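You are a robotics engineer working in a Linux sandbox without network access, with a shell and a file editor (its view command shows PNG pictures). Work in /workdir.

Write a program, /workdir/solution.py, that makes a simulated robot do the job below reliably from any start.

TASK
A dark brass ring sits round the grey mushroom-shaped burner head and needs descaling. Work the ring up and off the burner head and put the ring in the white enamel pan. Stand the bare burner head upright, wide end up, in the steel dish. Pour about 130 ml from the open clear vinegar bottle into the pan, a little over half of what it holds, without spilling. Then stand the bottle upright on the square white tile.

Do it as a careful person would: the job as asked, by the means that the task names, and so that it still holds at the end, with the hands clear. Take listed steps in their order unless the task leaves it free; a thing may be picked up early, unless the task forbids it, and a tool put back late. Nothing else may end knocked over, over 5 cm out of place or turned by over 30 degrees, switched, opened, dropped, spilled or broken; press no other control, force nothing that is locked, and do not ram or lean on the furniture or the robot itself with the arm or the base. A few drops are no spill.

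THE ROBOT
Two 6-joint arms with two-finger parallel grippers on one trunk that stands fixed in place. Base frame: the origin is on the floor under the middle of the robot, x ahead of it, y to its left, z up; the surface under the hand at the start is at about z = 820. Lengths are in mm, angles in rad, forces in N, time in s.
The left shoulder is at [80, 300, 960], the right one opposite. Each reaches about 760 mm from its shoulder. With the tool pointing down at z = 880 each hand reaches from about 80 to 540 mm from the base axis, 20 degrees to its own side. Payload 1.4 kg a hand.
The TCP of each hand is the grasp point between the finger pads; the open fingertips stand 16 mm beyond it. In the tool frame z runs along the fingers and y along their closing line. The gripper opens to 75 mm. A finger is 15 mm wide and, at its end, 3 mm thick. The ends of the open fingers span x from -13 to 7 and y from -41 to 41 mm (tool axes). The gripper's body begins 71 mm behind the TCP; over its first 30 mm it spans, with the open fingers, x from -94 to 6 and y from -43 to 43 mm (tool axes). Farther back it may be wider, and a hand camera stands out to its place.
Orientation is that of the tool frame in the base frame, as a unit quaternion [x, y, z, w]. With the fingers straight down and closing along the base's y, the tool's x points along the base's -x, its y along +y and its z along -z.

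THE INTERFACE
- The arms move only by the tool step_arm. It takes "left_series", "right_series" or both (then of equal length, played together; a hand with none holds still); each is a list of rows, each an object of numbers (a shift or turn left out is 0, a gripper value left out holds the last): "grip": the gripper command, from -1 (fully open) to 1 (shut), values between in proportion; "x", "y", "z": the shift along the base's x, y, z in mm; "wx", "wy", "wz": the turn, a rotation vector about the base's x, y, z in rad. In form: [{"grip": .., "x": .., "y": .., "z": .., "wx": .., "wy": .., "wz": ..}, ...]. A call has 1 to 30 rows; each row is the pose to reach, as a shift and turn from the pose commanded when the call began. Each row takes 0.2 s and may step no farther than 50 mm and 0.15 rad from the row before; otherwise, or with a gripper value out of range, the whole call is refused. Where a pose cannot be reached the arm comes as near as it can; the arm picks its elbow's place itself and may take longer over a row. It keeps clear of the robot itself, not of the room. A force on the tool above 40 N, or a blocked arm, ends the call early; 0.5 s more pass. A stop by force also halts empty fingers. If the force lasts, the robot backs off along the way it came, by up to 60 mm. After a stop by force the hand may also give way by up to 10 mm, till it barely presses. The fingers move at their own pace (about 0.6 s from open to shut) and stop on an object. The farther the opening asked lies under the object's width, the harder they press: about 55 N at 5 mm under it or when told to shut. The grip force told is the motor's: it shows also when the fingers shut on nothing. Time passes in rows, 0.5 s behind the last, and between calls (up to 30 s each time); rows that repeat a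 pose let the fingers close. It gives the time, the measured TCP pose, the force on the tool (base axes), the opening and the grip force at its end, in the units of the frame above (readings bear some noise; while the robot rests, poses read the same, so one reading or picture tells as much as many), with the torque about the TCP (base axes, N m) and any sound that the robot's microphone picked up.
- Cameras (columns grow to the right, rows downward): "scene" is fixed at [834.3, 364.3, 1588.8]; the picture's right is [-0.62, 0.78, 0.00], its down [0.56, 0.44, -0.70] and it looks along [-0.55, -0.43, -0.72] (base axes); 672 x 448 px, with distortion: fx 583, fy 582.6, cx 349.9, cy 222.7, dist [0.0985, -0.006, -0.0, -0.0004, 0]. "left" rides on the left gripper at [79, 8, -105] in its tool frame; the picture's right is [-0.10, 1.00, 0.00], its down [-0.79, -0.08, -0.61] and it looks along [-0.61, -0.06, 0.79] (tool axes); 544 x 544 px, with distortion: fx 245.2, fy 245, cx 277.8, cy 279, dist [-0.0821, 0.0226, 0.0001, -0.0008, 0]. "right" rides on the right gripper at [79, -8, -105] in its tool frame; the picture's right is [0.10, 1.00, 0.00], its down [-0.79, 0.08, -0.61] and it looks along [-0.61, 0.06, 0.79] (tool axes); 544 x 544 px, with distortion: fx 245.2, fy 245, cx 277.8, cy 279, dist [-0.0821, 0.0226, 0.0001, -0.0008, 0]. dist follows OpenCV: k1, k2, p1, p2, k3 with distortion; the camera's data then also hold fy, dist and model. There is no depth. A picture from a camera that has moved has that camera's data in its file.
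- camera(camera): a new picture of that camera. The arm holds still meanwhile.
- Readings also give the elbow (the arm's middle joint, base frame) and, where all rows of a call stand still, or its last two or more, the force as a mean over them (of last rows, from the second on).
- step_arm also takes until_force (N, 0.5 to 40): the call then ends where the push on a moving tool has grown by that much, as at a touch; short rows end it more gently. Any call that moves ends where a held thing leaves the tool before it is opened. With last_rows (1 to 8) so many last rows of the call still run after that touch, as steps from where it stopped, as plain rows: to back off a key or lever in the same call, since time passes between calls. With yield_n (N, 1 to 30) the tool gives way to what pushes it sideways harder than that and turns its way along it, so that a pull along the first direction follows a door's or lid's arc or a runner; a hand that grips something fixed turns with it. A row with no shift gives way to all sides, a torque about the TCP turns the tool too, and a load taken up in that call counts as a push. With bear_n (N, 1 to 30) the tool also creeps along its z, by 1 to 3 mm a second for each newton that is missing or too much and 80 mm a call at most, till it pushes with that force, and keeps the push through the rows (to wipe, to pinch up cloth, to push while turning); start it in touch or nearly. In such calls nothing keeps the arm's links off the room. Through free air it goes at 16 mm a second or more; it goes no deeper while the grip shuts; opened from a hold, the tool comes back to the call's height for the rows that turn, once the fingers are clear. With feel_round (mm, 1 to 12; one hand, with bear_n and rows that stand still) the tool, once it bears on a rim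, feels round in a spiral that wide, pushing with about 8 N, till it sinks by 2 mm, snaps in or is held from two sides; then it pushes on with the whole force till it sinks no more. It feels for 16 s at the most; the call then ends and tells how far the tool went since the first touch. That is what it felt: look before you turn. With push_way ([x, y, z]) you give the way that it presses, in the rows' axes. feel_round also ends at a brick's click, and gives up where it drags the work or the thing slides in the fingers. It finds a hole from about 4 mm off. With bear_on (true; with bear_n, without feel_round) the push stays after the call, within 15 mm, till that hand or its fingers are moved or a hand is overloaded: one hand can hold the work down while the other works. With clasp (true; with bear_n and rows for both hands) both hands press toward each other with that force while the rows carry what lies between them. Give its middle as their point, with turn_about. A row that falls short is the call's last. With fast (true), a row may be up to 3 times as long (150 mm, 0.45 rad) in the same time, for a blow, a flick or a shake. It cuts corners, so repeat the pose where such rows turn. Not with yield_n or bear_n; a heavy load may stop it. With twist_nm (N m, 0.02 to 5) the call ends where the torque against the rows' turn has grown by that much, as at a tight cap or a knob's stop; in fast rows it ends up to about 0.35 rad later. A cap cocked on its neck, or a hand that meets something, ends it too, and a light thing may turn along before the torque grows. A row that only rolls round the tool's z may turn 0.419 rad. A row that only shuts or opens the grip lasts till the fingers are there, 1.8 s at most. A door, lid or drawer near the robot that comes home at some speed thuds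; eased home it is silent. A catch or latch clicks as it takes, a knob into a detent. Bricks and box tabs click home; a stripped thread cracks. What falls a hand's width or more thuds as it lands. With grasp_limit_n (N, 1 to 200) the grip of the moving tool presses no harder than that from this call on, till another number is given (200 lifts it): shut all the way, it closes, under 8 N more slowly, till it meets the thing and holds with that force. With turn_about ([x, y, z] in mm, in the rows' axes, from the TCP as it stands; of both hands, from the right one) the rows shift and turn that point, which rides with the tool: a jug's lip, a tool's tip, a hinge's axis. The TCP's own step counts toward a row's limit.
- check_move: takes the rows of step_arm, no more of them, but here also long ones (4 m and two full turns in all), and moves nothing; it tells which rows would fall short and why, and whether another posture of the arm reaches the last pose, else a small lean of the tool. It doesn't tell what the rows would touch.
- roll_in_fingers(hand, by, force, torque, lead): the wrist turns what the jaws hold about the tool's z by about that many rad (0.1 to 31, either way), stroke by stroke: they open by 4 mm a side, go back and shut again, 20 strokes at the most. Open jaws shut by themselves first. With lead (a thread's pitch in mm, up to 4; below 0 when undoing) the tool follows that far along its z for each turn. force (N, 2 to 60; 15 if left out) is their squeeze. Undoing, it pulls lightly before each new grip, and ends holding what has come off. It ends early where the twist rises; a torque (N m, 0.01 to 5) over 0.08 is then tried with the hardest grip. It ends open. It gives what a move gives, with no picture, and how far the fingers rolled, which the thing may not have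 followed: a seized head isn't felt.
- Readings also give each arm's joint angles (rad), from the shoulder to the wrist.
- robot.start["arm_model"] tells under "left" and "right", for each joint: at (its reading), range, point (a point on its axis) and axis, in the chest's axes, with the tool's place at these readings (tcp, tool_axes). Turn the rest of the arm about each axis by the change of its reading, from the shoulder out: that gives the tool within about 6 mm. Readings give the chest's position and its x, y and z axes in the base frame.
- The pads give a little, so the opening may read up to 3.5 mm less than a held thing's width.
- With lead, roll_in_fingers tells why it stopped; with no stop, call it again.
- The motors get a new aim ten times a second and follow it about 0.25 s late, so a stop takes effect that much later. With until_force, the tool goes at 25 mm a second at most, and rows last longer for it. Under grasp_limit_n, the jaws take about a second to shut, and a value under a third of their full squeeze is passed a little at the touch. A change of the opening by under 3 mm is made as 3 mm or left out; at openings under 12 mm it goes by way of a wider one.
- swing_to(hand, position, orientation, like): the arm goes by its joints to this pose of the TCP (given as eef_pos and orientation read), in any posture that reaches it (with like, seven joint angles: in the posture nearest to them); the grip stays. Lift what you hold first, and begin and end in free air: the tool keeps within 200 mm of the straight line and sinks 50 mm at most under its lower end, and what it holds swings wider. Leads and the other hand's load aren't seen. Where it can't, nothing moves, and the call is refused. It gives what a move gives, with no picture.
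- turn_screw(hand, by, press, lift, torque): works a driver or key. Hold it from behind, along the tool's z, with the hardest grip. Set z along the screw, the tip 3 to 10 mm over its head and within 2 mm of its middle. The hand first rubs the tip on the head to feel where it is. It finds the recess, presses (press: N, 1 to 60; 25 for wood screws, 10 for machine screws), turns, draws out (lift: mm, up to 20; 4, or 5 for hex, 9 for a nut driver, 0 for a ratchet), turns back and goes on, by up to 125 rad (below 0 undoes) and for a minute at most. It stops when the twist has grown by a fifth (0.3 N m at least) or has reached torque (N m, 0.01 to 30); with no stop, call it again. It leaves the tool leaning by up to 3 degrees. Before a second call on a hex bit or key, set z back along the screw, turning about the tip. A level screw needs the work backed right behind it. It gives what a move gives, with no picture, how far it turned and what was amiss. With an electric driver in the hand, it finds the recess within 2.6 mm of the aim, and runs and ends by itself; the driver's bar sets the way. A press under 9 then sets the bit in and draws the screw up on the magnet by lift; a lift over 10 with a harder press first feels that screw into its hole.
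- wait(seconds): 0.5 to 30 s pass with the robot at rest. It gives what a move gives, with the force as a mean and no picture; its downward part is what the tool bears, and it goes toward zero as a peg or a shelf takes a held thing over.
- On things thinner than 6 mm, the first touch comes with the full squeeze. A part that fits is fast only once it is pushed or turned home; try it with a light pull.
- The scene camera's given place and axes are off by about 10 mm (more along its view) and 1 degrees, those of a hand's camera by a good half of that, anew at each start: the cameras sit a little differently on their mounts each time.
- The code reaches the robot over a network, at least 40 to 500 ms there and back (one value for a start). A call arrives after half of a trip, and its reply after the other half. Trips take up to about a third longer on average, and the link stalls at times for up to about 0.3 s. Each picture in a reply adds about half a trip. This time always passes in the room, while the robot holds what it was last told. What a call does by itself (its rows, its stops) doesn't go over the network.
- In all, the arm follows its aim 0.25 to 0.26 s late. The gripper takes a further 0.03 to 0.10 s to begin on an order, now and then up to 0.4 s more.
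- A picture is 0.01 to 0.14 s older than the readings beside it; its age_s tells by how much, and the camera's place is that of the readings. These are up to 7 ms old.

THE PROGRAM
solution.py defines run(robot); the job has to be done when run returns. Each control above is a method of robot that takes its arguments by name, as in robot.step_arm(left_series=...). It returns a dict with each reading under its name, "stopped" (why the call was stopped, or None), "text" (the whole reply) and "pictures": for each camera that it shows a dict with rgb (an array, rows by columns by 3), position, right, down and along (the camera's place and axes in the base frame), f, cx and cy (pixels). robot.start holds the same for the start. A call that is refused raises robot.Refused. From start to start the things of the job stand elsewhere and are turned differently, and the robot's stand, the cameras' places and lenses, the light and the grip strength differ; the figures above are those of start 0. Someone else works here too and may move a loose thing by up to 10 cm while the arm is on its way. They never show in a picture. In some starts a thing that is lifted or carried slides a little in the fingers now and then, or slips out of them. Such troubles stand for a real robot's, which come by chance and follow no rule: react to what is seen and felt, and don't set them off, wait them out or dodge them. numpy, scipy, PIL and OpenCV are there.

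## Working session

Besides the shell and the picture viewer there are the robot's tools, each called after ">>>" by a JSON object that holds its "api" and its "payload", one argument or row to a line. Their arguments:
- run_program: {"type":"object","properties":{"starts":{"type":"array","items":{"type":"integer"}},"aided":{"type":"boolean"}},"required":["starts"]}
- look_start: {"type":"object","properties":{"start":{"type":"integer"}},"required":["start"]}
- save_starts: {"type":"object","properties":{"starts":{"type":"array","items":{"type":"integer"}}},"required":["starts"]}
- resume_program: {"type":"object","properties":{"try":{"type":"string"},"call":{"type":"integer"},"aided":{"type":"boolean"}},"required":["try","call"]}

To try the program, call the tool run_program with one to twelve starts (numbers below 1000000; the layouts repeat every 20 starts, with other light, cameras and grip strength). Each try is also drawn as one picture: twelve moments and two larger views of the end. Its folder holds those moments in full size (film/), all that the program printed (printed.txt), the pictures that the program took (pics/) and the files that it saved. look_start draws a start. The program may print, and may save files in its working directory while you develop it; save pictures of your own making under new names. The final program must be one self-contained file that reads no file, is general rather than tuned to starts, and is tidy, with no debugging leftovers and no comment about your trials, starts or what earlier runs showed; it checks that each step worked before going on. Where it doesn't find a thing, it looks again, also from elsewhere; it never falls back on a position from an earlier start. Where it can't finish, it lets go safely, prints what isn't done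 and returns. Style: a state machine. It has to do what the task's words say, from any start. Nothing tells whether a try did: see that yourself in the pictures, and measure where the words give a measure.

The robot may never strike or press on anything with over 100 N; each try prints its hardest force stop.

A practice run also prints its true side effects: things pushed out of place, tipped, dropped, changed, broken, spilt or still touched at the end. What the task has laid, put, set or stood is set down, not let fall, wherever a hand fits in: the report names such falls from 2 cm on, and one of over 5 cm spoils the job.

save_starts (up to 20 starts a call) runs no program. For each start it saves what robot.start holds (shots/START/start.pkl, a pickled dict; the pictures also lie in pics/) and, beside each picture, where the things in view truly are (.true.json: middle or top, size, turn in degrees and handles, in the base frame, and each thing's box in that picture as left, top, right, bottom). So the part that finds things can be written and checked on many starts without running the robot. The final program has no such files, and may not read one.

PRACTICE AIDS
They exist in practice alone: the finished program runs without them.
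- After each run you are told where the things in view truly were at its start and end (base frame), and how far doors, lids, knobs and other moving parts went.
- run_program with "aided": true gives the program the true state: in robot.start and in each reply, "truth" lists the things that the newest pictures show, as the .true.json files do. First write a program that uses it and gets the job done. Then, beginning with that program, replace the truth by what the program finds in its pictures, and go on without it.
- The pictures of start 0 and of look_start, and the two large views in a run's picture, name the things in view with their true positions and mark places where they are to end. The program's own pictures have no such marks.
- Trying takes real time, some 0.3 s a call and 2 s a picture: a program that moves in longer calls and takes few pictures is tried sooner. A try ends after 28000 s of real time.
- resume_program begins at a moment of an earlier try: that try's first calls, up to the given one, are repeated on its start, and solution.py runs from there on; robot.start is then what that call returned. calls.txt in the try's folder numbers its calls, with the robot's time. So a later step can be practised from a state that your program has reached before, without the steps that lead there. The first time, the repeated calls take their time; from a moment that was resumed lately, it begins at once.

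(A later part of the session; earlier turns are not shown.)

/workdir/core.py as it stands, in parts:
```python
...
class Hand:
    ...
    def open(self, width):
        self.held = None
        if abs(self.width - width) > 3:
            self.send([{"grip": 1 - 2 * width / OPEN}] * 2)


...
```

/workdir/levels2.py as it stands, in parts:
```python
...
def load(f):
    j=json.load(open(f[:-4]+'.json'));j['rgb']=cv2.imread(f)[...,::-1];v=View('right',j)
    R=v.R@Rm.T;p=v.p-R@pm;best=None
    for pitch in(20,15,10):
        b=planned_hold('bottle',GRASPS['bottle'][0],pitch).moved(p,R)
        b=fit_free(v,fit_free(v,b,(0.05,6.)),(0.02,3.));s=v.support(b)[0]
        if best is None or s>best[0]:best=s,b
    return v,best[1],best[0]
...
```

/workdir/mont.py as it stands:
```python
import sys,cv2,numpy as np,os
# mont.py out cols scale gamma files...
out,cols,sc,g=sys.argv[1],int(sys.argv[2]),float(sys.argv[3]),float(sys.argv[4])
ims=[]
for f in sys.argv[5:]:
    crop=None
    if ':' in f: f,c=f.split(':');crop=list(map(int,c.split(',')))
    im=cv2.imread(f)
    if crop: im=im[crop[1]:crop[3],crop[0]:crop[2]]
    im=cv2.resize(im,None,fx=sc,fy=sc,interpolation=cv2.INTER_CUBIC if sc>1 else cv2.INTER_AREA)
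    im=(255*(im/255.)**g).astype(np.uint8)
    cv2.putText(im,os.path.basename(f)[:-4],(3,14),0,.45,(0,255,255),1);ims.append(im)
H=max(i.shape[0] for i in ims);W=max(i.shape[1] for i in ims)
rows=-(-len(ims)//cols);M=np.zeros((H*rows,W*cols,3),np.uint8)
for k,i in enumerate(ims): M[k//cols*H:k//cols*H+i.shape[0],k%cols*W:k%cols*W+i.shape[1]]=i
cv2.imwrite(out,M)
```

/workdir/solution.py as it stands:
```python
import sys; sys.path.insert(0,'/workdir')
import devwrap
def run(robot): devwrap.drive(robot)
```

>>> {"api": "run_program", "payload": {
  "starts": [64,65],
  "aided": true
}}

```text
start 64: the program ran to its end; ended at 198 s after 154 calls; force stops 0; side effects: none; picture: runs/020_start64/film.png
truly, at the start (base frame, mm): brass collar middle [550.0, 0.0, 837.0], turned -90.0 degrees; enamel soaking pan middle [680.0, 10.0, 848.0], turned -90.0 degrees; stove burner head middle [550.0, 0.0, 845.0], turned -90.0 degrees; steel parts dish middle [616.0, 201.0, 841.0], turned 3.0 degrees; vinegar bottle middle [641.0, -172.0, 907.0], turned -151.0 degrees; glue drip tile middle [498.0, -222.0, 823.0], turned -43.0 degrees; vice screw bar middle [393.0, 480.0, 866.0], turned to 0.0 degrees (shut 0.0, open 200.0); vice jaw middle [468.0, 480.0, 890.0], slid to 0.0 (shut 0.0, open 80.0); vinegar bottle cap middle [610.0, -250.0, 827.0], turned -90.0 degrees; filler cap middle [763.0, -353.0, 968.0], turned -90.0 degrees; half-inch spanner middle [792.0, 170.0, 823.0], turned 1.0 degrees; three-eighths spanner middle [792.0, 120.0, 823.0], turned -6.0 degrees
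truly, at the end (base frame, mm): brass collar middle [681.0, 11.0, 841.0], turned -85.0 degrees; enamel soaking pan middle [679.0, 9.0, 848.0], turned -89.0 degrees; stove burner head middle [619.0, 201.0, 859.0], turned -91.0 degrees; steel parts dish middle [616.0, 201.0, 841.0], turned 3.0 degrees; vinegar bottle middle [500.0, -224.0, 913.0], turned -153.0 degrees; glue drip tile middle [498.0, -222.0, 823.0], turned -43.0 degrees; vice screw bar middle [393.0, 480.0, 866.0], turned to 0.0 degrees (shut 0.0, open 200.0); vice jaw middle [468.0, 480.0, 890.0], slid to 0.0 (shut 0.0, open 80.0); vinegar bottle cap middle [610.0, -250.0, 827.0], turned -90.0 degrees; filler cap middle [763.0, -353.0, 968.0], turned -90.0 degrees
truly, parts that move: vice screw bar turns from 0 (shut) to 200 (open) degrees: 0 at the start, 0 to 0 on the way, 0 at the end; vice jaw slides from 0 (shut) to 80 (open) mm: 0 at the start, 0 to 0 on the way, 0 at the end; lantern bail turns from 0 (shut) to 160 (open) degrees: -0 at the start, -0 to -0 on the way, -0 at the end; left mantle holder turns from 0 (shut) to 8 (open) degrees: 0 at the start, 0 to 0 on the way, 0 at the end; fuel valve wheel turns from 0 (shut) to 180 (open) degrees: 0 at the start, 0 to 0 on the way, 0 at the end
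About 139 ml have been poured.

start 65: the program ran to its end; ended at 264 s after 151 calls; force stops 0; side effects: none; picture: runs/020_start65/film.png
truly, at the start (base frame, mm): brass collar middle [550.0, 0.0, 837.0], turned -90.0 degrees; enamel soaking pan middle [680.0, 10.0, 848.0], turned -90.0 degrees; stove burner head middle [550.0, 0.0, 845.0], turned -90.0 degrees; steel parts dish middle [558.0, 209.0, 841.0], turned -107.0 degrees; vinegar bottle middle [579.0, -163.0, 907.0], turned 75.0 degrees; glue drip tile middle [466.0, -130.0, 823.0], turned 4.0 degrees; vice screw bar middle [393.0, 480.0, 866.0], turned to 0.0 degrees (shut 0.0, open 200.0); vice jaw middle [468.0, 480.0, 890.0], slid to 0.0 (shut 0.0, open 80.0); vinegar bottle cap middle [610.0, -250.0, 827.0], turned -90.0 degrees; filler cap middle [763.0, -353.0, 968.0], turned -90.0 degrees; half-inch spanner middle [792.0, 170.0, 823.0], turned 1.0 degrees
truly, at the end (base frame, mm): brass collar middle [679.0, 12.0, 841.0], turned -84.0 degrees; enamel soaking pan middle [680.0, 10.0, 848.0], turned -90.0 degrees; stove burner head middle [559.0, 210.0, 859.0], turned -90.0 degrees; steel parts dish middle [558.0, 209.0, 841.0], turned -107.0 degrees; vinegar bottle middle [466.0, -130.0, 913.0], turned 83.0 degrees; glue drip tile middle [466.0, -130.0, 823.0], turned 4.0 degrees; vice screw bar middle [393.0, 480.0, 866.0], turned to 0.0 degrees (shut 0.0, open 200.0); vice jaw middle [468.0, 480.0, 890.0], slid to 0.0 (shut 0.0, open 80.0); vinegar bottle cap middle [610.0, -250.0, 827.0], turned -90.0 degrees; filler cap middle [763.0, -353.0, 968.0], turned -90.0 degrees
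truly, parts that move: vice screw bar turns from 0 (shut) to 200 (open) degrees: 0 at the start, 0 to 0 on the way, 0 at the end; vice jaw slides from 0 (shut) to 80 (open) mm: 0 at the start, 0 to 0 on the way, 0 at the end; generator jam nut turns from 0 (shut) to 1440 (open) degrees: 0 at the start, 0 to 0 on the way, 0 at the end; left mantle holder turns from 0 (shut) to 8 (open) degrees: 0 at the start, 0 to 0 on the way, 0 at the end
About 131 ml have been poured.
```

```bash
cd /workdir; cp core.py solution.py; python - <<'EOF'
import pickle,numpy as np
st,calls,ex=pickle.load(open('runs/020_start64/rec.pkl','rb'))
last=None
for i,(n,k,r) in enumerate(calls):
    for t in r.get('truth') or []:
        if t['name']=='enamel soaking pan':
            c=(tuple(t['centre']),t.get('yaw'))
            if c!=last:print(i+1,n,c);last=c
EOF
grep -n -A22 "== carry ring" runs/020_start64/log.txt | cut -c1-200 | head -40
```

```text
1 step_arm ((680.0, 10.0, 848.0), -90.0)
34 step_arm ((679.0, 9.0, 848.0), -89.0)
24:[23 35s] == carry ring
25-[23 35s] place (array([685.9,   0.3, 841.5]), 0)
26-[24 39s]   glide l 2 [679.7   3.3 925. ] err [-0.8 -0.2  3.5] [ 0.1 -0.2  0.1]
27-[27 39s] look srl pan +7-10 80:7/83:7/85:8 | head +7-8 -/59:9/- | tile +3-7 89:4/94:10/- | dish +10-9 83:10/55:5/- | bottle +5-9 44:4/62:9/48:9
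28-[27 39s] hold ring w 68.6 p [20.3  0.3 21.4] axis 32.5 0.8 tilt 2.0 sup 0.89 err [  8.9 -10.5  -1.4] true tilt 4
29-[27 39s] == set_down ring
30-[28 43s]   glide l 1 [680.2   2.7 864.6] err [-2.2 -1.4 -1.9] [ 0.   0.4 -0.2]
31-[32 47s]   settle l err [1.1 0.9 0. ] [-0.1 -0.3  0.2]
32-[33 48s]   glide l 1 [680.2   2.7 848.6] err [0.8 1.  5.9] [-0.3 -0.4  0.2]
33-[33 48s] == release ring
34-[35 52s]   glide l 1 [672.5   8.1 921.1] err [ 0.2  1.  -7.9] [0.2 0.5 0.2]
35-[38 52s] look srl pan +7-9 76:7/64:7/83:10 | head +7-8 -/59:9/69:1 | tile +3-7 90:6/93:10/- | dish +10-9 82:10/42:6/- | bottle +5-9 52:5/61:9/45:10 | ring +6-9 84:4/82:5/89:5
36-[39 57s]   glide l 1 [ 369.1  217.1 1060. ] err [-0.2  0.2  0.9] [-0.1 -0.2  0.2]
37-[42 57s] look srl pan +7-10 83:10/71:8/72:9 | head +7-8 64:8/59:9/59:9 | tile +3-7 92:10/94:10/90:10 | dish +10-10 84:10/59:8/72:10 | bottle +5-9 68:10/60:9/63:4 | ring +6-9 87:10/91:5/89:6
38-[42 57s] == choose ring
39-[42 57s] == approach head
40-[42 57s] grasp head [557.4  -7.6 845. ] t0 left g0 p50 sw20
41-[43 62s]   glide l 1 [497.4   4.9 914.5] err [0.6 0.3 3. ] [-0.  -0.2 -0.2]
42-[46 62s] look srl pan +7-10 83:10/72:8/73:7 | head +7-8 51:6/60:8/63:9 | tile +3-7 -/94:10/93:7 | dish +10-10 85:10/44:2/73:6 | bottle +4-9 68:10/60:9/65:4 | ring +6-10 87:10/91:5/87:5
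43-[47 64s]   glide l 1 [506.9   2.4 864.5] err [ 0.8 -0.   4.5] [-0.  -0.4 -0.1]
44-[50 64s] look srl pan +7-10 83:10/70:7/75:6 | head +7-8 56:4/66:4/56:9 | tile +3-7 -/94:10/91:6 | dish +10-10 84:10/-/70:5 | bottle +4-9 68:10/61:9/76:3 | ring +6-9 87:10/91:5/-
45-[50 64s] == take head
46-[53 68s]   settle l err [ 1.  -0.5 -0.8] [-0.1 -0.1  0.1]
```

View /workdir/v/l19.png

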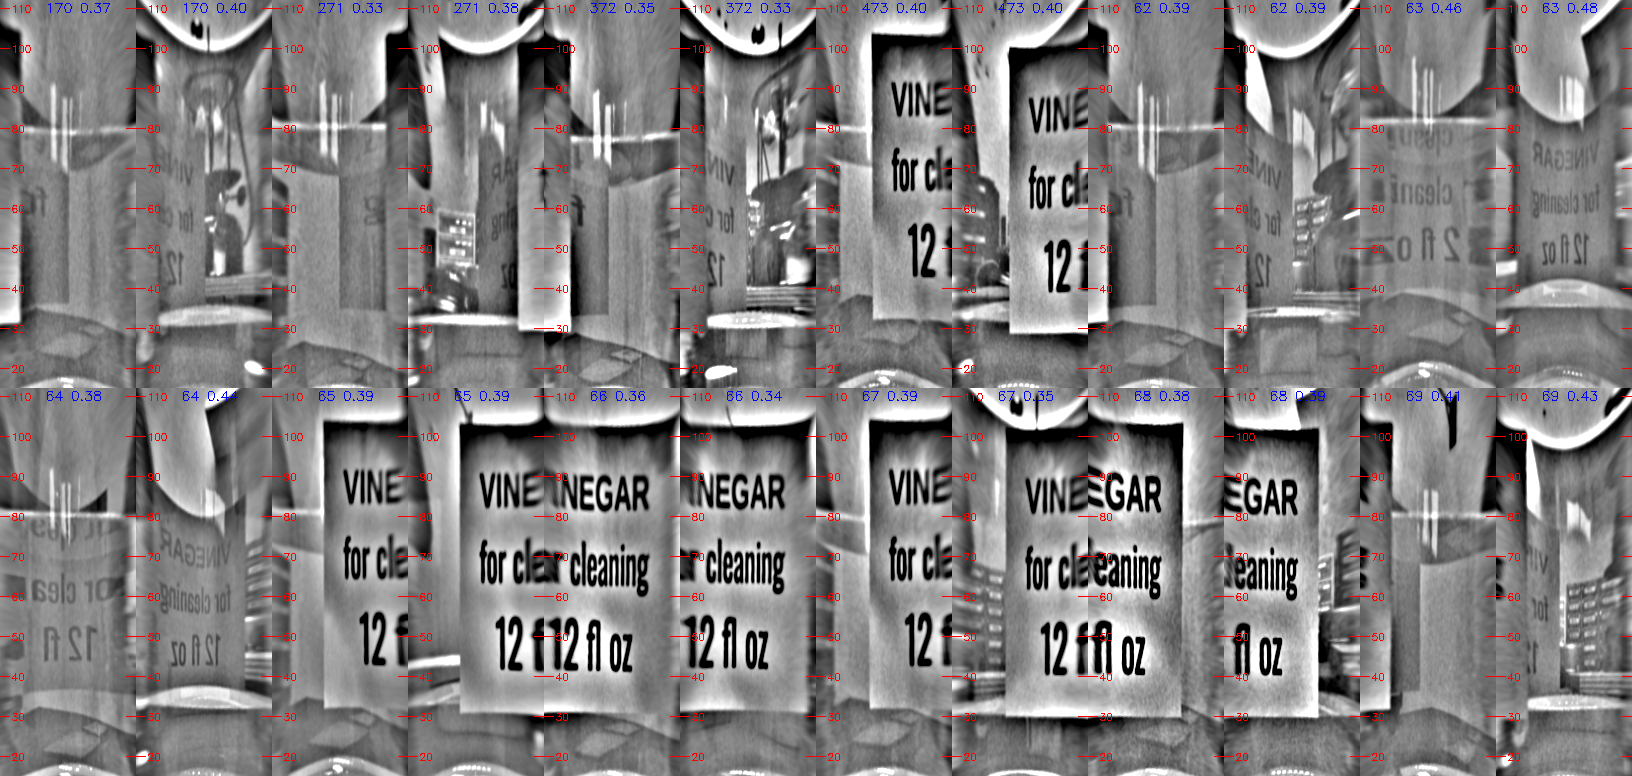

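>>> {"api": "run_program", "payload": {
  "starts": [1000,20403,31504,42607,53709,64814,75915,87016,98117,109218,220319,331408]
}}

```text
start 1000: the program ran to its end; ended at 203 s after 139 calls; force stops 0; side effects: none; picture: runs/021_start1000/film.png
truly, at the start (base frame, mm): brass collar middle [500.0, 0.0, 837.0], turned -90.0 degrees; enamel soaking pan middle [630.0, 10.0, 848.0], turned -90.0 degrees; stove burner head middle [500.0, 0.0, 845.0], turned -90.0 degrees; steel parts dish middle [464.0, 202.0, 841.0], turned -96.0 degrees; vinegar bottle middle [452.0, -110.0, 907.0], turned -109.0 degrees; glue drip tile middle [443.0, -213.0, 823.0], turned -93.0 degrees; vinegar bottle cap middle [560.0, -250.0, 827.0], turned -90.0 degrees; vice jaw middle [418.0, 480.0, 890.0], slid to 0.0 (shut 0.0, open 80.0); vice screw bar middle [343.0, 480.0, 866.0], turned to 0.0 degrees (shut 0.0, open 200.0); filler cap middle [713.0, -353.0, 968.0], turned -90.0 degrees; half-inch spanner middle [742.0, 170.0, 823.0], turned 1.0 degrees; pressure lantern middle [790.0, -350.0, 1052.0], turned -90.0 degrees; plywood work stand middle [800.0, -369.0, 852.0], turned -84.0 degrees; lantern bail middle [820.0, -392.0, 1003.0], turned to -0.0 degrees (shut 0.0, open 160.0); hard foam pad middle [830.0, -128.0, 840.0], turned -90.0 degrees
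truly, at the end (base frame, mm): brass collar middle [633.0, 8.0, 841.0], turned -103.0 degrees; enamel soaking pan middle [630.0, 10.0, 848.0], turned -90.0 degrees; stove burner head middle [466.0, 204.0, 859.0], turned -90.0 degrees; steel parts dish middle [464.0, 202.0, 841.0], turned -96.0 degrees; vinegar bottle middle [445.0, -215.0, 913.0], turned -123.0 degrees; glue drip tile middle [443.0, -213.0, 823.0], turned -93.0 degrees; vinegar bottle cap middle [560.0, -250.0, 827.0], turned -90.0 degrees; vice jaw middle [418.0, 480.0, 890.0], slid to 0.0 (shut 0.0, open 80.0); vice screw bar middle [343.0, 480.0, 866.0], turned to 0.0 degrees (shut 0.0, open 200.0); filler cap middle [713.0, -353.0, 968.0], turned -90.0 degrees; looped generator tube middle [780.0, -354.0, 1069.0], turned -90.0 degrees; lantern mantle middle [801.0, -326.0, 1089.0], turned -90.0 degrees; generator jam nut middle [792.0, -356.0, 1023.0], turned to 0.0 degrees (shut 0.0, open 1440.0); half-inch spanner middle [742.0, 170.0, 823.0], turned 1.0 degrees
truly, parts that move: vice jaw slides from 0 (shut) to 80 (open) mm: 0 at the start, 0 to 0 on the way, 0 at the end; vice screw bar turns from 0 (shut) to 200 (open) degrees: 0 at the start, 0 to 0 on the way, 0 at the end; lantern bail turns from 0 (shut) to 160 (open) degrees: -0 at the start, -0 to -0 on the way, -0 at the end; generator jam nut turns from 0 (shut) to 1440 (open) degrees: 0 at the start, 0 to 0 on the way, 0 at the end; fuel valve wheel turns from 0 (shut) to 180 (open) degrees: 0 at the start, 0 to 0 on the way, 0 at the end
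About 133 ml have been poured.

start 20403: the program ran to its end; ended at 268 s after 148 calls; force stops 0; side effects: none; picture: runs/021_start20403/film.png
truly, at the start (base frame, mm): brass collar middle [550.0, 0.0, 837.0], turned -90.0 degrees; enamel soaking pan middle [680.0, 10.0, 848.0], turned -90.0 degrees; stove burner head middle [550.0, 0.0, 845.0], turned -90.0 degrees; steel parts dish middle [494.0, 136.0, 841.0], turned 10.0 degrees; vinegar bottle middle [580.0, -161.0, 907.0], turned -160.0 degrees; glue drip tile middle [468.0, -185.0, 823.0], turned 103.0 degrees; vice screw bar middle [393.0, 480.0, 866.0], turned to 0.0 degrees (shut 0.0, open 200.0); vice jaw middle [468.0, 480.0, 890.0], slid to 0.0 (shut 0.0, open 80.0); vinegar bottle cap middle [610.0, -250.0, 827.0], turned -90.0 degrees; filler cap middle [763.0, -353.0, 968.0], turned -90.0 degrees; half-inch spanner middle [792.0, 170.0, 823.0], turned 1.0 degrees; three-eighths spanner middle [792.0, 120.0, 823.0], turned -6.0 degrees
truly, at the end (base frame, mm): brass collar middle [733.0, 38.0, 841.0], turned -71.0 degrees; enamel soaking pan middle [738.0, 33.0, 848.0], turned -91.0 degrees; stove burner head middle [499.0, 139.0, 859.0], turned -76.0 degrees; steel parts dish middle [494.0, 136.0, 841.0], turned 10.0 degrees; vinegar bottle middle [466.0, -10.0, 907.0], turned -141.0 degrees; glue drip tile middle [468.0, -185.0, 823.0], turned 103.0 degrees; vinegar bottle cap middle [610.0, -250.0, 827.0], turned -90.0 degrees; vice jaw middle [468.0, 480.0, 890.0], slid to 0.0 (shut 0.0, open 80.0); vice screw bar middle [393.0, 480.0, 866.0], turned to 0.0 degrees (shut 0.0, open 200.0); three-eighths spanner middle [792.0, 120.0, 823.0], turned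 -6.0 degrees
truly, parts that move: vice screw bar turns from 0 (shut) to 200 (open) degrees: 0 at the start, 0 to 0 on the way, 0 at the end; vice jaw slides from 0 (shut) to 80 (open) mm: 0 at the start, 0 to 0 on the way, 0 at the end; left mantle holder turns from 0 (shut) to 8 (open) degrees: 0 at the start, 0 to 0 on the way, 0 at the end; generator jam nut turns from 0 (shut) to 1440 (open) degrees: 0 at the start, 0 to 0 on the way, 0 at the end
bring_bottle: the bottle cannot be tipped over the pan
bring_bottle: the bottle cannot be tipped over the pan
bring_bottle: the bottle cannot be tipped over the pan
bring_bottle: the bottle cannot be tipped over the pan
Not done, or not seen to be: the bottle at the tile.
Not done: the pouring.
About 0 ml have been poured.

start 31504: the program ran to its end; ended at 190 s after 143 calls; force stops 0; side effects: none; picture: runs/021_start31504/film.png
truly, at the start (base frame, mm): brass collar middle [550.0, 0.0, 837.0], turned -90.0 degrees; enamel soaking pan middle [680.0, 10.0, 848.0], turned -90.0 degrees; stove burner head middle [550.0, 0.0, 845.0], turned -90.0 degrees; steel parts dish middle [616.0, 201.0, 841.0], turned 3.0 degrees; vinegar bottle middle [641.0, -172.0, 907.0], turned -151.0 degrees; glue drip tile middle [498.0, -222.0, 823.0], turned -43.0 degrees; vice screw bar middle [393.0, 480.0, 866.0], turned to 0.0 degrees (shut 0.0, open 200.0); vice jaw middle [468.0, 480.0, 890.0], slid to 0.0 (shut 0.0, open 80.0); vinegar bottle cap middle [610.0, -250.0, 827.0], turned -90.0 degrees; filler cap middle [763.0, -353.0, 968.0], turned -90.0 degrees; half-inch spanner middle [792.0, 170.0, 823.0], turned 1.0 degrees; three-eighths spanner middle [792.0, 120.0, 823.0], turned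 -6.0 degrees
truly, at the end (base frame, mm): brass collar middle [678.0, 14.0, 841.0], turned -92.0 degrees; enamel soaking pan middle [680.0, 12.0, 848.0], turned -91.0 degrees; stove burner head middle [613.0, 202.0, 859.0], turned -90.0 degrees; steel parts dish middle [616.0, 201.0, 841.0], turned 3.0 degrees; vinegar bottle middle [499.0, -223.0, 913.0], turned -154.0 degrees; glue drip tile middle [498.0, -222.0, 823.0], turned -43.0 degrees; vice screw bar middle [393.0, 480.0, 866.0], turned to 0.0 degrees (shut 0.0, open 200.0); vice jaw middle [468.0, 480.0, 890.0], slid to 0.0 (shut 0.0, open 80.0); vinegar bottle cap middle [610.0, -250.0, 827.0], turned -90.0 degrees; filler cap middle [763.0, -353.0, 968.0], turned -90.0 degrees
truly, parts that move: vice screw bar turns from 0 (shut) to 200 (open) degrees: 0 at the start, 0 to 0 on the way, 0 at the end; vice jaw slides from 0 (shut) to 80 (open) mm: 0 at the start, 0 to 0 on the way, 0 at the end; generator jam nut turns from 0 (shut) to 1440 (open) degrees: 0 at the start, 0 to 0 on the way, 0 at the end; left mantle holder turns from 0 (shut) to 8 (open) degrees: 0 at the start, 0 to 0 on the way, 0 at the end
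About 138 ml have been poured.

start 42607: the program ran to its end; ended at 243 s after 168 calls; force stops 0; side effects: none; picture: runs/021_start42607/film.png
truly, at the start (base frame, mm): brass collar middle [450.0, -50.0, 837.0], turned -90.0 degrees; enamel soaking pan middle [580.0, -40.0, 848.0], turned -90.0 degrees; stove burner head middle [450.0, -50.0, 845.0], turned -90.0 degrees; steel parts dish middle [389.0, 85.0, 841.0], turned 79.0 degrees; vinegar bottle middle [537.0, -213.0, 907.0], turned 71.0 degrees; glue drip tile middle [411.0, -289.0, 823.0], turned 55.0 degrees; vinegar bottle cap middle [510.0, -300.0, 827.0], turned -90.0 degrees; vice jaw middle [368.0, 430.0, 890.0], slid to 0.0 (shut 0.0, open 80.0); half-inch spanner middle [692.0, 120.0, 823.0], turned 1.0 degrees; filler cap middle [663.0, -403.0, 968.0], turned -90.0 degrees; three-eighths spanner middle [692.0, 70.0, 823.0], turned -6.0 degrees; steel stove plate middle [850.0, 280.0, 824.0], turned -96.0 degrees; pressure lantern middle [740.0, -400.0, 1052.0], turned -90.0 degrees; plywood work stand middle [750.0, -419.0, 852.0], turned -84.0 degrees; hard foam pad middle [780.0, -178.0, 840.0], turned -90.0 degrees; fuel valve wheel middle [754.0, -476.0, 989.0], turned to 0.0 degrees (shut 0.0, open 180.0)
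truly, at the end (base frame, mm): brass collar middle [581.0, -41.0, 841.0], turned -39.0 degrees; enamel soaking pan middle [580.0, -40.0, 848.0], turned -90.0 degrees; stove burner head middle [387.0, 85.0, 859.0], turned -67.0 degrees; steel parts dish middle [389.0, 85.0, 841.0], turned 79.0 degrees; vinegar bottle middle [412.0, -289.0, 913.0], turned 39.0 degrees; glue drip tile middle [411.0, -289.0, 823.0], turned 55.0 degrees; vice jaw middle [368.0, 430.0, 890.0], slid to 0.0 (shut 0.0, open 80.0); vinegar bottle cap middle [510.0, -300.0, 827.0], turned -90.0 degrees; vice screw bar middle [293.0, 430.0, 866.0], turned to 0.0 degrees (shut 0.0, open 200.0); filler cap middle [663.0, -403.0, 968.0], turned -90.0 degrees; half-inch spanner middle [692.0, 120.0, 823.0], turned 1.0 degrees; looped generator tube middle [730.0, -404.0, 1069.0], turned -90.0 degrees; lantern mantle middle [751.0, -376.0, 1089.0], turned -90.0 degrees; three-eighths spanner middle [692.0, 70.0, 823.0], turned -6.0 degrees; left mantle holder middle [751.0, -378.0, 1112.0], turned to 0.0 degrees (shut 0.0, open 8.0); generator jam nut middle [742.0, -406.0, 1023.0], turned to 0.0 degrees (shut 0.0, open 1440.0)
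truly, parts that move: vice jaw slides from 0 (shut) to 80 (open) mm: 0 at the start, 0 to 0 on the way, 0 at the end; fuel valve wheel turns from 0 (shut) to 180 (open) degrees: 0 at the start, 0 to 0 on the way, 0 at the end; lantern bail turns from 0 (shut) to 160 (open) degrees: -0 at the start, -0 to -0 on the way, -0 at the end; vice screw bar turns from 0 (shut) to 200 (open) degrees: 0 at the start, 0 to 0 on the way, 0 at the end; left mantle holder turns from 0 (shut) to 8 (open) degrees: 0 at the start, 0 to 0 on the way, 0 at the end; generator jam nut turns from 0 (shut) to 1440 (open) degrees: 0 at the start, 0 to 0 on the way, 0 at the end
lift: stopped in row 7 (right hand): the held thing left the tool; the commanded pose is now the measured one
About 133 ml have been poured.

start 53709: the program ran to its end; ended at 218 s after 147 calls; force stops 0; side effects: none; picture: runs/021_start53709/film.png
truly, at the start (base frame, mm): brass collar middle [550.0, -100.0, 837.0], turned -90.0 degrees; enamel soaking pan middle [680.0, -90.0, 848.0], turned -90.0 degrees; stove burner head middle [550.0, -100.0, 845.0], turned -90.0 degrees; steel parts dish middle [492.0, 24.0, 841.0], turned -176.0 degrees; vinegar bottle middle [655.0, -236.0, 907.0], turned -97.0 degrees; glue drip tile middle [486.0, -291.0, 823.0], turned -82.0 degrees; vice screw bar middle [393.0, 380.0, 866.0], turned to 0.0 degrees (shut 0.0, open 200.0); vice jaw middle [468.0, 380.0, 890.0], slid to 0.0 (shut 0.0, open 80.0); vinegar bottle cap middle [610.0, -350.0, 827.0], turned -90.0 degrees; filler cap middle [763.0, -453.0, 968.0], turned -90.0 degrees
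truly, at the end (base frame, mm): brass collar middle [681.0, -91.0, 841.0], turned -95.0 degrees; enamel soaking pan middle [680.0, -90.0, 848.0], turned -90.0 degrees; stove burner head middle [489.0, 23.0, 859.0], turned -76.0 degrees; steel parts dish middle [492.0, 24.0, 841.0], turned -176.0 degrees; vinegar bottle middle [492.0, -292.0, 913.0], turned -101.0 degrees; glue drip tile middle [486.0, -291.0, 823.0], turned -82.0 degrees; vice jaw middle [468.0, 380.0, 890.0], slid to 0.0 (shut 0.0, open 80.0); vice screw bar middle [393.0, 380.0, 866.0], turned to 0.0 degrees (shut 0.0, open 200.0); vinegar bottle cap middle [610.0, -350.0, 827.0], turned -90.0 degrees
truly, parts that move: vice screw bar turns from 0 (shut) to 200 (open) degrees: 0 at the start, 0 to 0 on the way, 0 at the end; vice jaw slides from 0 (shut) to 80 (open) mm: 0 at the start, 0 to 0 on the way, 0 at the end; generator jam nut turns from 0 (shut) to 1440 (open) degrees: 0 at the start, 0 to 0 on the way, 0 at the end; left mantle holder turns from 0 (shut) to 8 (open) degrees: 0 at the start, 0 to 0 on the way, 0 at the end
About 133 ml have been poured.

start 64814: the program ran to its end; ended at 195 s after 138 calls; force stops 0; side effects: none; picture: runs/021_start64814/film.png
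truly, at the start (base frame, mm): brass collar middle [500.0, -50.0, 837.0], turned -90.0 degrees; enamel soaking pan middle [630.0, -40.0, 848.0], turned -90.0 degrees; stove burner head middle [500.0, -50.0, 845.0], turned -90.0 degrees; steel parts dish middle [452.0, 137.0, 841.0], turned -175.0 degrees; vinegar bottle middle [601.0, -232.0, 907.0], turned -88.0 degrees; glue drip tile middle [441.0, -198.0, 823.0], turned -146.0 degrees; vice jaw middle [418.0, 430.0, 890.0], slid to 0.0 (shut 0.0, open 80.0); vinegar bottle cap middle [560.0, -300.0, 827.0], turned -90.0 degrees; vice screw bar middle [343.0, 430.0, 866.0], turned to 0.0 degrees (shut 0.0, open 200.0); filler cap middle [713.0, -403.0, 968.0], turned -90.0 degrees; three-eighths spanner middle [742.0, 70.0, 823.0], turned -6.0 degrees; steel stove plate middle [900.0, 280.0, 824.0], turned -96.0 degrees; pressure lantern middle [790.0, -400.0, 1052.0], turned -90.0 degrees; plywood work stand middle [800.0, -419.0, 852.0], turned -84.0 degrees; hard foam pad middle [830.0, -178.0, 840.0], turned -90.0 degrees
truly, at the end (base frame, mm): brass collar middle [630.0, -41.0, 841.0], turned -85.0 degrees; enamel soaking pan middle [630.0, -40.0, 848.0], turned -90.0 degrees; stove burner head middle [453.0, 139.0, 859.0], turned -62.0 degrees; steel parts dish middle [452.0, 137.0, 841.0], turned -175.0 degrees; vinegar bottle middle [447.0, -197.0, 913.0], turned -85.0 degrees; glue drip tile middle [441.0, -198.0, 823.0], turned -146.0 degrees; vice jaw middle [418.0, 430.0, 890.0], slid to 0.0 (shut 0.0, open 80.0); vice screw bar middle [343.0, 430.0, 866.0], turned to 0.0 degrees (shut 0.0, open 200.0); vinegar bottle cap middle [560.0, -300.0, 827.0], turned -90.0 degrees; filler cap middle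 [713.0, -403.0, 968.0], turned -90.0 degrees; half-inch spanner middle [742.0, 120.0, 823.0], turned 1.0 degrees; looped generator tube middle [780.0, -404.0, 1069.0], turned -90.0 degrees
truly, parts that move: vice jaw slides from 0 (shut) to 80 (open) mm: 0 at the start, 0 to 0 on the way, 0 at the end; vice screw bar turns from 0 (shut) to 200 (open) degrees: 0 at the start, 0 to 0 on the way, 0 at the end; generator jam nut turns from 0 (shut) to 1440 (open) degrees: 0 at the start, 0 to 0 on the way, 0 at the end; left mantle holder turns from 0 (shut) to 8 (open) degrees: 0 at the start, 0 to 0 on the way, 0 at the end; lantern bail turns from 0 (shut) to 160 (open) degrees: -0 at the start, -0 to -0 on the way, -0 at the end
About 128 ml have been poured.

start 75915: the program ran to its end; ended at 203 s after 140 calls; force stops 0; side effects: none; picture: runs/021_start75915/film.png
truly, at the start (base frame, mm): brass collar middle [500.0, -100.0, 837.0], turned -90.0 degrees; enamel soaking pan middle [630.0, -90.0, 848.0], turned -90.0 degrees; stove burner head middle [500.0, -100.0, 845.0], turned -90.0 degrees; steel parts dish middle [440.0, 97.0, 841.0], turned 79.0 degrees; vinegar bottle middle [612.0, -230.0, 907.0], turned -2.0 degrees; glue drip tile middle [461.0, -323.0, 823.0], turned 74.0 degrees; vice jaw middle [418.0, 380.0, 890.0], slid to 0.0 (shut 0.0, open 80.0); vice screw bar middle [343.0, 380.0, 866.0], turned to 0.0 degrees (shut 0.0, open 200.0); vinegar bottle cap middle [560.0, -350.0, 827.0], turned -90.0 degrees; filler cap middle [713.0, -453.0, 968.0], turned -90.0 degrees; half-inch spanner middle [742.0, 70.0, 823.0], turned 1.0 degrees; three-eighths spanner middle [742.0, 20.0, 823.0], turned -6.0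 degrees; hard foam pad middle [830.0, -228.0, 840.0], turned -90.0 degrees; pressure lantern middle [790.0, -450.0, 1052.0], turned -90.0 degrees; plywood work stand middle [800.0, -469.0, 852.0], turned -84.0 degrees
truly, at the end (base frame, mm): brass collar middle [628.0, -92.0, 841.0], turned -83.0 degrees; enamel soaking pan middle [630.0, -90.0, 848.0], turned -90.0 degrees; stove burner head middle [437.0, 96.0, 859.0], turned -69.0 degrees; steel parts dish middle [440.0, 97.0, 841.0], turned 79.0 degrees; vinegar bottle middle [465.0, -324.0, 913.0], turned -11.0 degrees; glue drip tile middle [461.0, -323.0, 823.0], turned 74.0 degrees; vice jaw middle [418.0, 380.0, 890.0], slid to 0.0 (shut 0.0, open 80.0); vice screw bar middle [343.0, 380.0, 866.0], turned to 0.0 degrees (shut 0.0, open 200.0); vinegar bottle cap middle [560.0, -350.0, 827.0], turned -90.0 degrees; filler cap middle [713.0, -453.0, 968.0], turned -90.0 degrees
truly, parts that move: vice jaw slides from 0 (shut) to 80 (open) mm: 0 at the start, 0 to 0 on the way, 0 at the end; vice screw bar turns from 0 (shut) to 200 (open) degrees: 0 at the start, 0 to 0 on the way, 0 at the end; generator jam nut turns from 0 (shut) to 1440 (open) degrees: 0 at the start, 0 to 0 on the way, 0 at the end; left mantle holder turns from 0 (shut) to 8 (open) degrees: 0 at the start, 0 to 0 on the way, 0 at the end; fuel valve wheel turns from 0 (shut) to 180 (open) degrees: 0 at the start, 0 to 0 on the way, 0 at the end
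About 133 ml have been poured.

start 87016: the program ran to its end; ended at 192 s after 145 calls; force stops 0; side effects: none; picture: runs/021_start87016/film.png
truly, at the start (base frame, mm): brass collar middle [500.0, 0.0, 837.0], turned -90.0 degrees; enamel soaking pan middle [630.0, 10.0, 848.0], turned -90.0 degrees; stove burner head middle [500.0, 0.0, 845.0], turned -90.0 degrees; steel parts dish middle [442.0, 188.0, 841.0], turned 105.0 degrees; vinegar bottle middle [569.0, -167.0, 907.0], turned 141.0 degrees; glue drip tile middle [418.0, -162.0, 823.0], turned 154.0 degrees; vice jaw middle [418.0, 480.0, 890.0], slid to 0.0 (shut 0.0, open 80.0); vinegar bottle cap middle [560.0, -250.0, 827.0], turned -90.0 degrees; vice screw bar middle [343.0, 480.0, 866.0], turned to 0.0 degrees (shut 0.0, open 200.0); half-inch spanner middle [742.0, 170.0, 823.0], turned 1.0 degrees; three-eighths spanner middle [742.0, 120.0, 823.0], turned -6.0 degrees; pressure lantern middle [790.0, -350.0, 1052.0], turned -90.0 degrees; plywood work stand middle [800.0, -369.0, 852.0], turned -84.0 degrees; fuel valve wheel middle [804.0, -426.0, 989.0], turned to 0.0 degrees (shut 0.0, open 180.0); lantern bail middle [820.0, -392.0, 1003.0], turned to -0.0 degrees (shut 0.0, open 160.0)
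truly, at the end (base frame, mm): brass collar middle [635.0, 8.0, 841.0], turned -100.0 degrees; enamel soaking pan middle [630.0, 10.0, 848.0], turned -90.0 degrees; stove burner head middle [440.0, 190.0, 859.0], turned -92.0 degrees; steel parts dish middle [442.0, 188.0, 841.0], turned 105.0 degrees; vinegar bottle middle [417.0, -163.0, 913.0], turned 147.0 degrees; glue drip tile middle [418.0, -162.0, 823.0], turned 154.0 degrees; vinegar bottle cap middle [560.0, -250.0, 827.0], turned -90.0 degrees; vice jaw middle [418.0, 480.0, 890.0], slid to 0.0 (shut 0.0, open 80.0); vice screw bar middle [343.0, 480.0, 866.0], turned to 0.0 degrees (shut 0.0, open 200.0); filler cap middle [713.0, -353.0, 968.0], turned -90.0 degrees; looped generator tube middle [780.0, -354.0, 1069.0], turned -90.0 degrees; half-inch spanner middle [742.0, 170.0, 823.0], turned 1.0 degrees
truly, parts that move: vice jaw slides from 0 (shut) to 80 (open) mm: 0 at the start, 0 to 0 on the way, 0 at the end; vice screw bar turns from 0 (shut) to 200 (open) degrees: 0 at the start, 0 to 0 on the way, 0 at the end; fuel valve wheel turns from 0 (shut) to 180 (open) degrees: 0 at the start, 0 to 0 on the way, 0 at the end; lantern bail turns from 0 (shut) to 160 (open) degrees: -0 at the start, -0 to -0 on the way, -0 at the end; generator jam nut turns from 0 (shut) to 1440 (open) degrees: 0 at the start, 0 to 0 on the way, 0 at the end; left mantle holder turns from 0 (shut) to 8 (open) degrees: 0 at the start, 0 to 0 on the way, 0 at the end
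About 140 ml have been poured.

start 98117: the program ran to its end; ended at 174 s after 99 calls; force stops 0; side effects: stove burner tipped; picture: runs/021_start98117/film.png
truly, at the start (base frame, mm): brass collar middle [500.0, -50.0, 837.0], turned -90.0 degrees; enamel soaking pan middle [630.0, -40.0, 848.0], turned -90.0 degrees; stove burner head middle [500.0, -50.0, 845.0], turned -90.0 degrees; steel parts dish middle [531.0, 151.0, 841.0], turned -72.0 degrees; vinegar bottle middle [599.0, -168.0, 907.0], turned 2.0 degrees; glue drip tile middle [443.0, -183.0, 823.0], turned -115.0 degrees; vice jaw middle [418.0, 430.0, 890.0], slid to 0.0 (shut 0.0, open 80.0); vinegar bottle cap middle [560.0, -300.0, 827.0], turned -90.0 degrees; vice screw bar middle [343.0, 430.0, 866.0], turned to 0.0 degrees (shut 0.0, open 200.0); three-eighths spanner middle [742.0, 70.0, 823.0], turned -6.0 degrees; filler cap middle [713.0, -403.0, 968.0], turned -90.0 degrees; steel stove plate middle [900.0, 280.0, 824.0], turned -96.0 degrees; pressure lantern middle [790.0, -400.0, 1052.0], turned -90.0 degrees; plywood work stand middle [800.0, -419.0, 852.0], turned -84.0 degrees; hard foam pad middle [830.0, -178.0, 840.0], turned -90.0 degrees
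truly, at the end (base frame, mm): brass collar middle [632.0, -42.0, 841.0], turned -95.0 degrees; enamel soaking pan middle [630.0, -40.0, 848.0], turned -90.0 degrees; stove burner head middle [488.0, 73.0, 843.0], turned 18.0 degrees; steel parts dish middle [531.0, 151.0, 841.0], turned -72.0 degrees; vinegar bottle middle [599.0, -168.0, 907.0], turned 2.0 degrees; glue drip tile middle [443.0, -183.0, 823.0], turned -115.0 degrees; vice jaw middle [418.0, 430.0, 890.0], slid to 0.0 (shut 0.0, open 80.0); vice screw bar middle [343.0, 430.0, 866.0], turned to 0.0 degrees (shut 0.0, open 200.0); vinegar bottle cap middle [560.0, -300.0, 827.0], turned -90.0 degrees; filler cap middle [713.0, -403.0, 968.0], turned -90.0 degrees
truly, parts that move: vice jaw slides from 0 (shut) to 80 (open) mm: 0 at the start, 0 to 0 on the way, 0 at the end; vice screw bar turns from 0 (shut) to 200 (open) degrees: 0 at the start, 0 to 0 on the way, 0 at the end
carry: stopped in row 8 (left hand): the held thing left the tool; the commanded pose is now the measured one
lift: stopped in row 9 (left hand): the held thing left the tool; the commanded pose is now the measured one
approach: no hand can bring the head to the dish
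approach: no hand can bring the head to the dish
approach: no hand can bring the head to the dish
approach: no hand can bring the head to the dish
Not done, or not seen to be: the head at the dish.
Not done, or not seen to be: the bottle at the tile.
Not done: the pouring.
About 0 ml have been poured.

start 109218: the program ran to its end; ended at 208 s after 146 calls; force stops 0; side effects: none; picture: runs/021_start109218/film.png
truly, at the start (base frame, mm): brass collar middle [550.0, -100.0, 837.0], turned -90.0 degrees; enamel soaking pan middle [680.0, -90.0, 848.0], turned -90.0 degrees; stove burner head middle [550.0, -100.0, 845.0], turned -90.0 degrees; steel parts dish middle [491.0, 64.0, 841.0], turned -2.0 degrees; vinegar bottle middle [628.0, -286.0, 907.0], turned 101.0 degrees; glue drip tile middle [463.0, -303.0, 823.0], turned 79.0 degrees; vice screw bar middle [393.0, 380.0, 866.0], turned to 0.0 degrees (shut 0.0, open 200.0); vice jaw middle [468.0, 380.0, 890.0], slid to 0.0 (shut 0.0, open 80.0); vinegar bottle cap middle [610.0, -350.0, 827.0], turned -90.0 degrees; filler cap middle [763.0, -453.0, 968.0], turned -90.0 degrees
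truly, at the end (base frame, mm): brass collar middle [684.0, -93.0, 841.0], turned -83.0 degrees; enamel soaking pan middle [680.0, -90.0, 848.0], turned -90.0 degrees; stove burner head middle [493.0, 65.0, 859.0], turned -73.0 degrees; steel parts dish middle [491.0, 64.0, 841.0], turned -2.0 degrees; vinegar bottle middle [467.0, -303.0, 913.0], turned 99.0 degrees; glue drip tile middle [463.0, -303.0, 823.0], turned 79.0 degrees; vice screw bar middle [393.0, 380.0, 866.0], turned to 0.0 degrees (shut 0.0, open 200.0); vice jaw middle [468.0, 380.0, 890.0], slid to 0.0 (shut 0.0, open 80.0); vinegar bottle cap middle [610.0, -350.0, 827.0], turned -90.0 degrees
truly, parts that move: vice screw bar turns from 0 (shut) to 200 (open) degrees: 0 at the start, 0 to 0 on the way, 0 at the end; vice jaw slides from 0 (shut) to 80 (open) mm: 0 at the start, 0 to 0 on the way, 0 at the end; generator jam nut turns from 0 (shut) to 1440 (open) degrees: 0 at the start, 0 to 0 on the way, 0 at the end; left mantle holder turns from 0 (shut) to 8 (open) degrees: 0 at the start, 0 to 0 on the way, 0 at the end; lantern bail turns from 0 (shut) to 160 (open) degrees: -0 at the start, -0 to -0 on the way, -0 at the end; fuel valve wheel turns from 0 (shut) to 180 (open) degrees: 0 at the start, 0 to 0 on the way, 0 at the end
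About 126 ml have been poured.

start 220319: the program ran to its end; ended at 182 s after 137 calls; force stops 0; side effects: none; picture: runs/021_start220319/film.png
truly, at the start (base frame, mm): brass collar middle [450.0, -50.0, 837.0], turned -90.0 degrees; enamel soaking pan middle [580.0, -40.0, 848.0], turned -90.0 degrees; stove burner head middle [450.0, -50.0, 845.0], turned -90.0 degrees; steel parts dish middle [449.0, 160.0, 841.0], turned 113.0 degrees; vinegar bottle middle [504.0, -201.0, 907.0], turned -11.0 degrees; glue drip tile middle [384.0, -264.0, 823.0], turned 63.0 degrees; vinegar bottle cap middle [510.0, -300.0, 827.0], turned -90.0 degrees; vice jaw middle [368.0, 430.0, 890.0], slid to 0.0 (shut 0.0, open 80.0); vice screw bar middle [293.0, 430.0, 866.0], turned to 0.0 degrees (shut 0.0, open 200.0); half-inch spanner middle [692.0, 120.0, 823.0], turned 1.0 degrees; filler cap middle [663.0, -403.0, 968.0], turned -90.0 degrees; three-eighths spanner middle [692.0, 70.0, 823.0], turned -6.0 degrees; steel stove plate middle [850.0, 280.0, 824.0], turned -96.0 degrees; pressure lantern middle [740.0, -400.0, 1052.0], turned -90.0 degrees; plywood work stand middle [750.0, -419.0, 852.0], turned -84.0 degrees; hard foam pad middle [780.0, -178.0, 840.0], turned -90.0 degrees
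truly, at the end (base frame, mm): brass collar middle [577.0, -42.0, 841.0], turned -86.0 degrees; enamel soaking pan middle [580.0, -40.0, 848.0], turned -90.0 degrees; stove burner head middle [453.0, 164.0, 859.0], turned -53.0 degrees; steel parts dish middle [449.0, 160.0, 841.0], turned 113.0 degrees; vinegar bottle middle [386.0, -264.0, 913.0], turned -47.0 degrees; glue drip tile middle [384.0, -264.0, 823.0], turned 62.0 degrees; vice jaw middle [368.0, 430.0, 890.0], slid to 0.0 (shut 0.0, open 80.0); vinegar bottle cap middle [510.0, -300.0, 827.0], turned -90.0 degrees; vice screw bar middle [293.0, 430.0, 866.0], turned to 0.0 degrees (shut 0.0, open 200.0); filler cap middle [663.0, -403.0, 968.0], turned -90.0 degrees; looped generator tube middle [730.0, -404.0, 1069.0], turned -90.0 degrees; lantern mantle middle [751.0, -376.0, 1089.0], turned -90.0 degrees; half-inch spanner middle [692.0, 120.0, 823.0], turned 1.0 degrees; left mantle holder middle [751.0, -378.0, 1112.0], turned to 0.0 degrees (shut 0.0, open 8.0); generator jam nut middle [742.0, -406.0, 1023.0], turned to 0.0 degrees (shut 0.0, open 1440.0); three-eighths spanner middle [692.0, 70.0, 823.0], turned -6.0 degrees
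truly, parts that move: vice jaw slides from 0 (shut) to 80 (open) mm: 0 at the start, 0 to 0 on the way, 0 at the end; vice screw bar turns from 0 (shut) to 200 (open) degrees: 0 at the start, 0 to 0 on the way, 0 at the end; fuel valve wheel turns from 0 (shut) to 180 (open) degrees: 0 at the start, 0 to 0 on the way, 0 at the end; left mantle holder turns from 0 (shut) to 8 (open) degrees: 0 at the start, 0 to 0 on the way, 0 at the end; generator jam nut turns from 0 (shut) to 1440 (open) degrees: 0 at the start, 0 to 0 on the way, 0 at the end
About 126 ml have been poured.

start 331408: the program ran to its end; ended at 227 s after 147 calls; force stops 0; side effects: none; picture: runs/021_start331408/film.png
truly, at the start (base frame, mm): brass collar middle [550.0, -50.0, 837.0], turned -90.0 degrees; enamel soaking pan middle [680.0, -40.0, 848.0], turned -90.0 degrees; stove burner head middle [550.0, -50.0, 845.0], turned -90.0 degrees; steel parts dish middle [592.0, 137.0, 841.0], turned -180.0 degrees; vinegar bottle middle [620.0, -203.0, 907.0], turned -31.0 degrees; glue drip tile middle [506.0, -244.0, 823.0], turned -68.0 degrees; vice screw bar middle [393.0, 430.0, 866.0], turned to 0.0 degrees (shut 0.0, open 200.0); vice jaw middle [468.0, 430.0, 890.0], slid to 0.0 (shut 0.0, open 80.0); vinegar bottle cap middle [610.0, -300.0, 827.0], turned -90.0 degrees; filler cap middle [763.0, -403.0, 968.0], turned -90.0 degrees
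truly, at the end (base frame, mm): brass collar middle [682.0, -43.0, 841.0], turned -91.0 degrees; enamel soaking pan middle [680.0, -40.0, 848.0], turned -90.0 degrees; stove burner head middle [587.0, 139.0, 859.0], turned -92.0 degrees; steel parts dish middle [592.0, 137.0, 841.0], turned -180.0 degrees; vinegar bottle middle [510.0, -244.0, 913.0], turned -39.0 degrees; glue drip tile middle [506.0, -244.0, 823.0], turned -68.0 degrees; vice screw bar middle [393.0, 430.0, 866.0], turned to 0.0 degrees (shut 0.0, open 200.0); vice jaw middle [468.0, 430.0, 890.0], slid to 0.0 (shut 0.0, open 80.0); vinegar bottle cap middle [610.0, -300.0, 827.0], turned -90.0 degrees; filler cap middle [763.0, -403.0, 968.0], turned -90.0 degrees
truly, parts that move: vice screw bar turns from 0 (shut) to 200 (open) degrees: 0 at the start, 0 to 0 on the way, 0 at the end; vice jaw slides from 0 (shut) to 80 (open) mm: 0 at the start, 0 to 0 on the way, 0 at the end; generator jam nut turns from 0 (shut) to 1440 (open) degrees: 0 at the start, 0 to 0 on the way, 0 at the end; left mantle holder turns from 0 (shut) to 8 (open) degrees: 0 at the start, 0 to 0 on the way, 0 at the end; lantern bail turns from 0 (shut) to 160 (open) degrees: -0 at the start, -0 to -0 on the way, -0 at the end
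About 126 ml have been poured.
```

```bash
cd /workdir; python mont.py 2>&1 | head -3; ls runs/021_start98117/pics | grep png | tail -12; ls runs/021_start20403/pics | grep png | tail -8
```

```text
Traceback (most recent call last):
  File "/workdir/mont.py", line 3, in <module>
    out,cols,sc,g=sys.argv[1],int(sys.argv[2]),float(sys.argv[3]),float(sys.argv[4])
101_scene.png
102_right.png
103_left.png
106_scene.png
107_right.png
108_left.png
110_scene.png
111_right.png
112_left.png
113_scene.png
114_right.png
115_left.png
145_left.png
146_right.png
148_scene.png
149_left.png
150_right.png
152_scene.png
153_left.png
154_right.png
```

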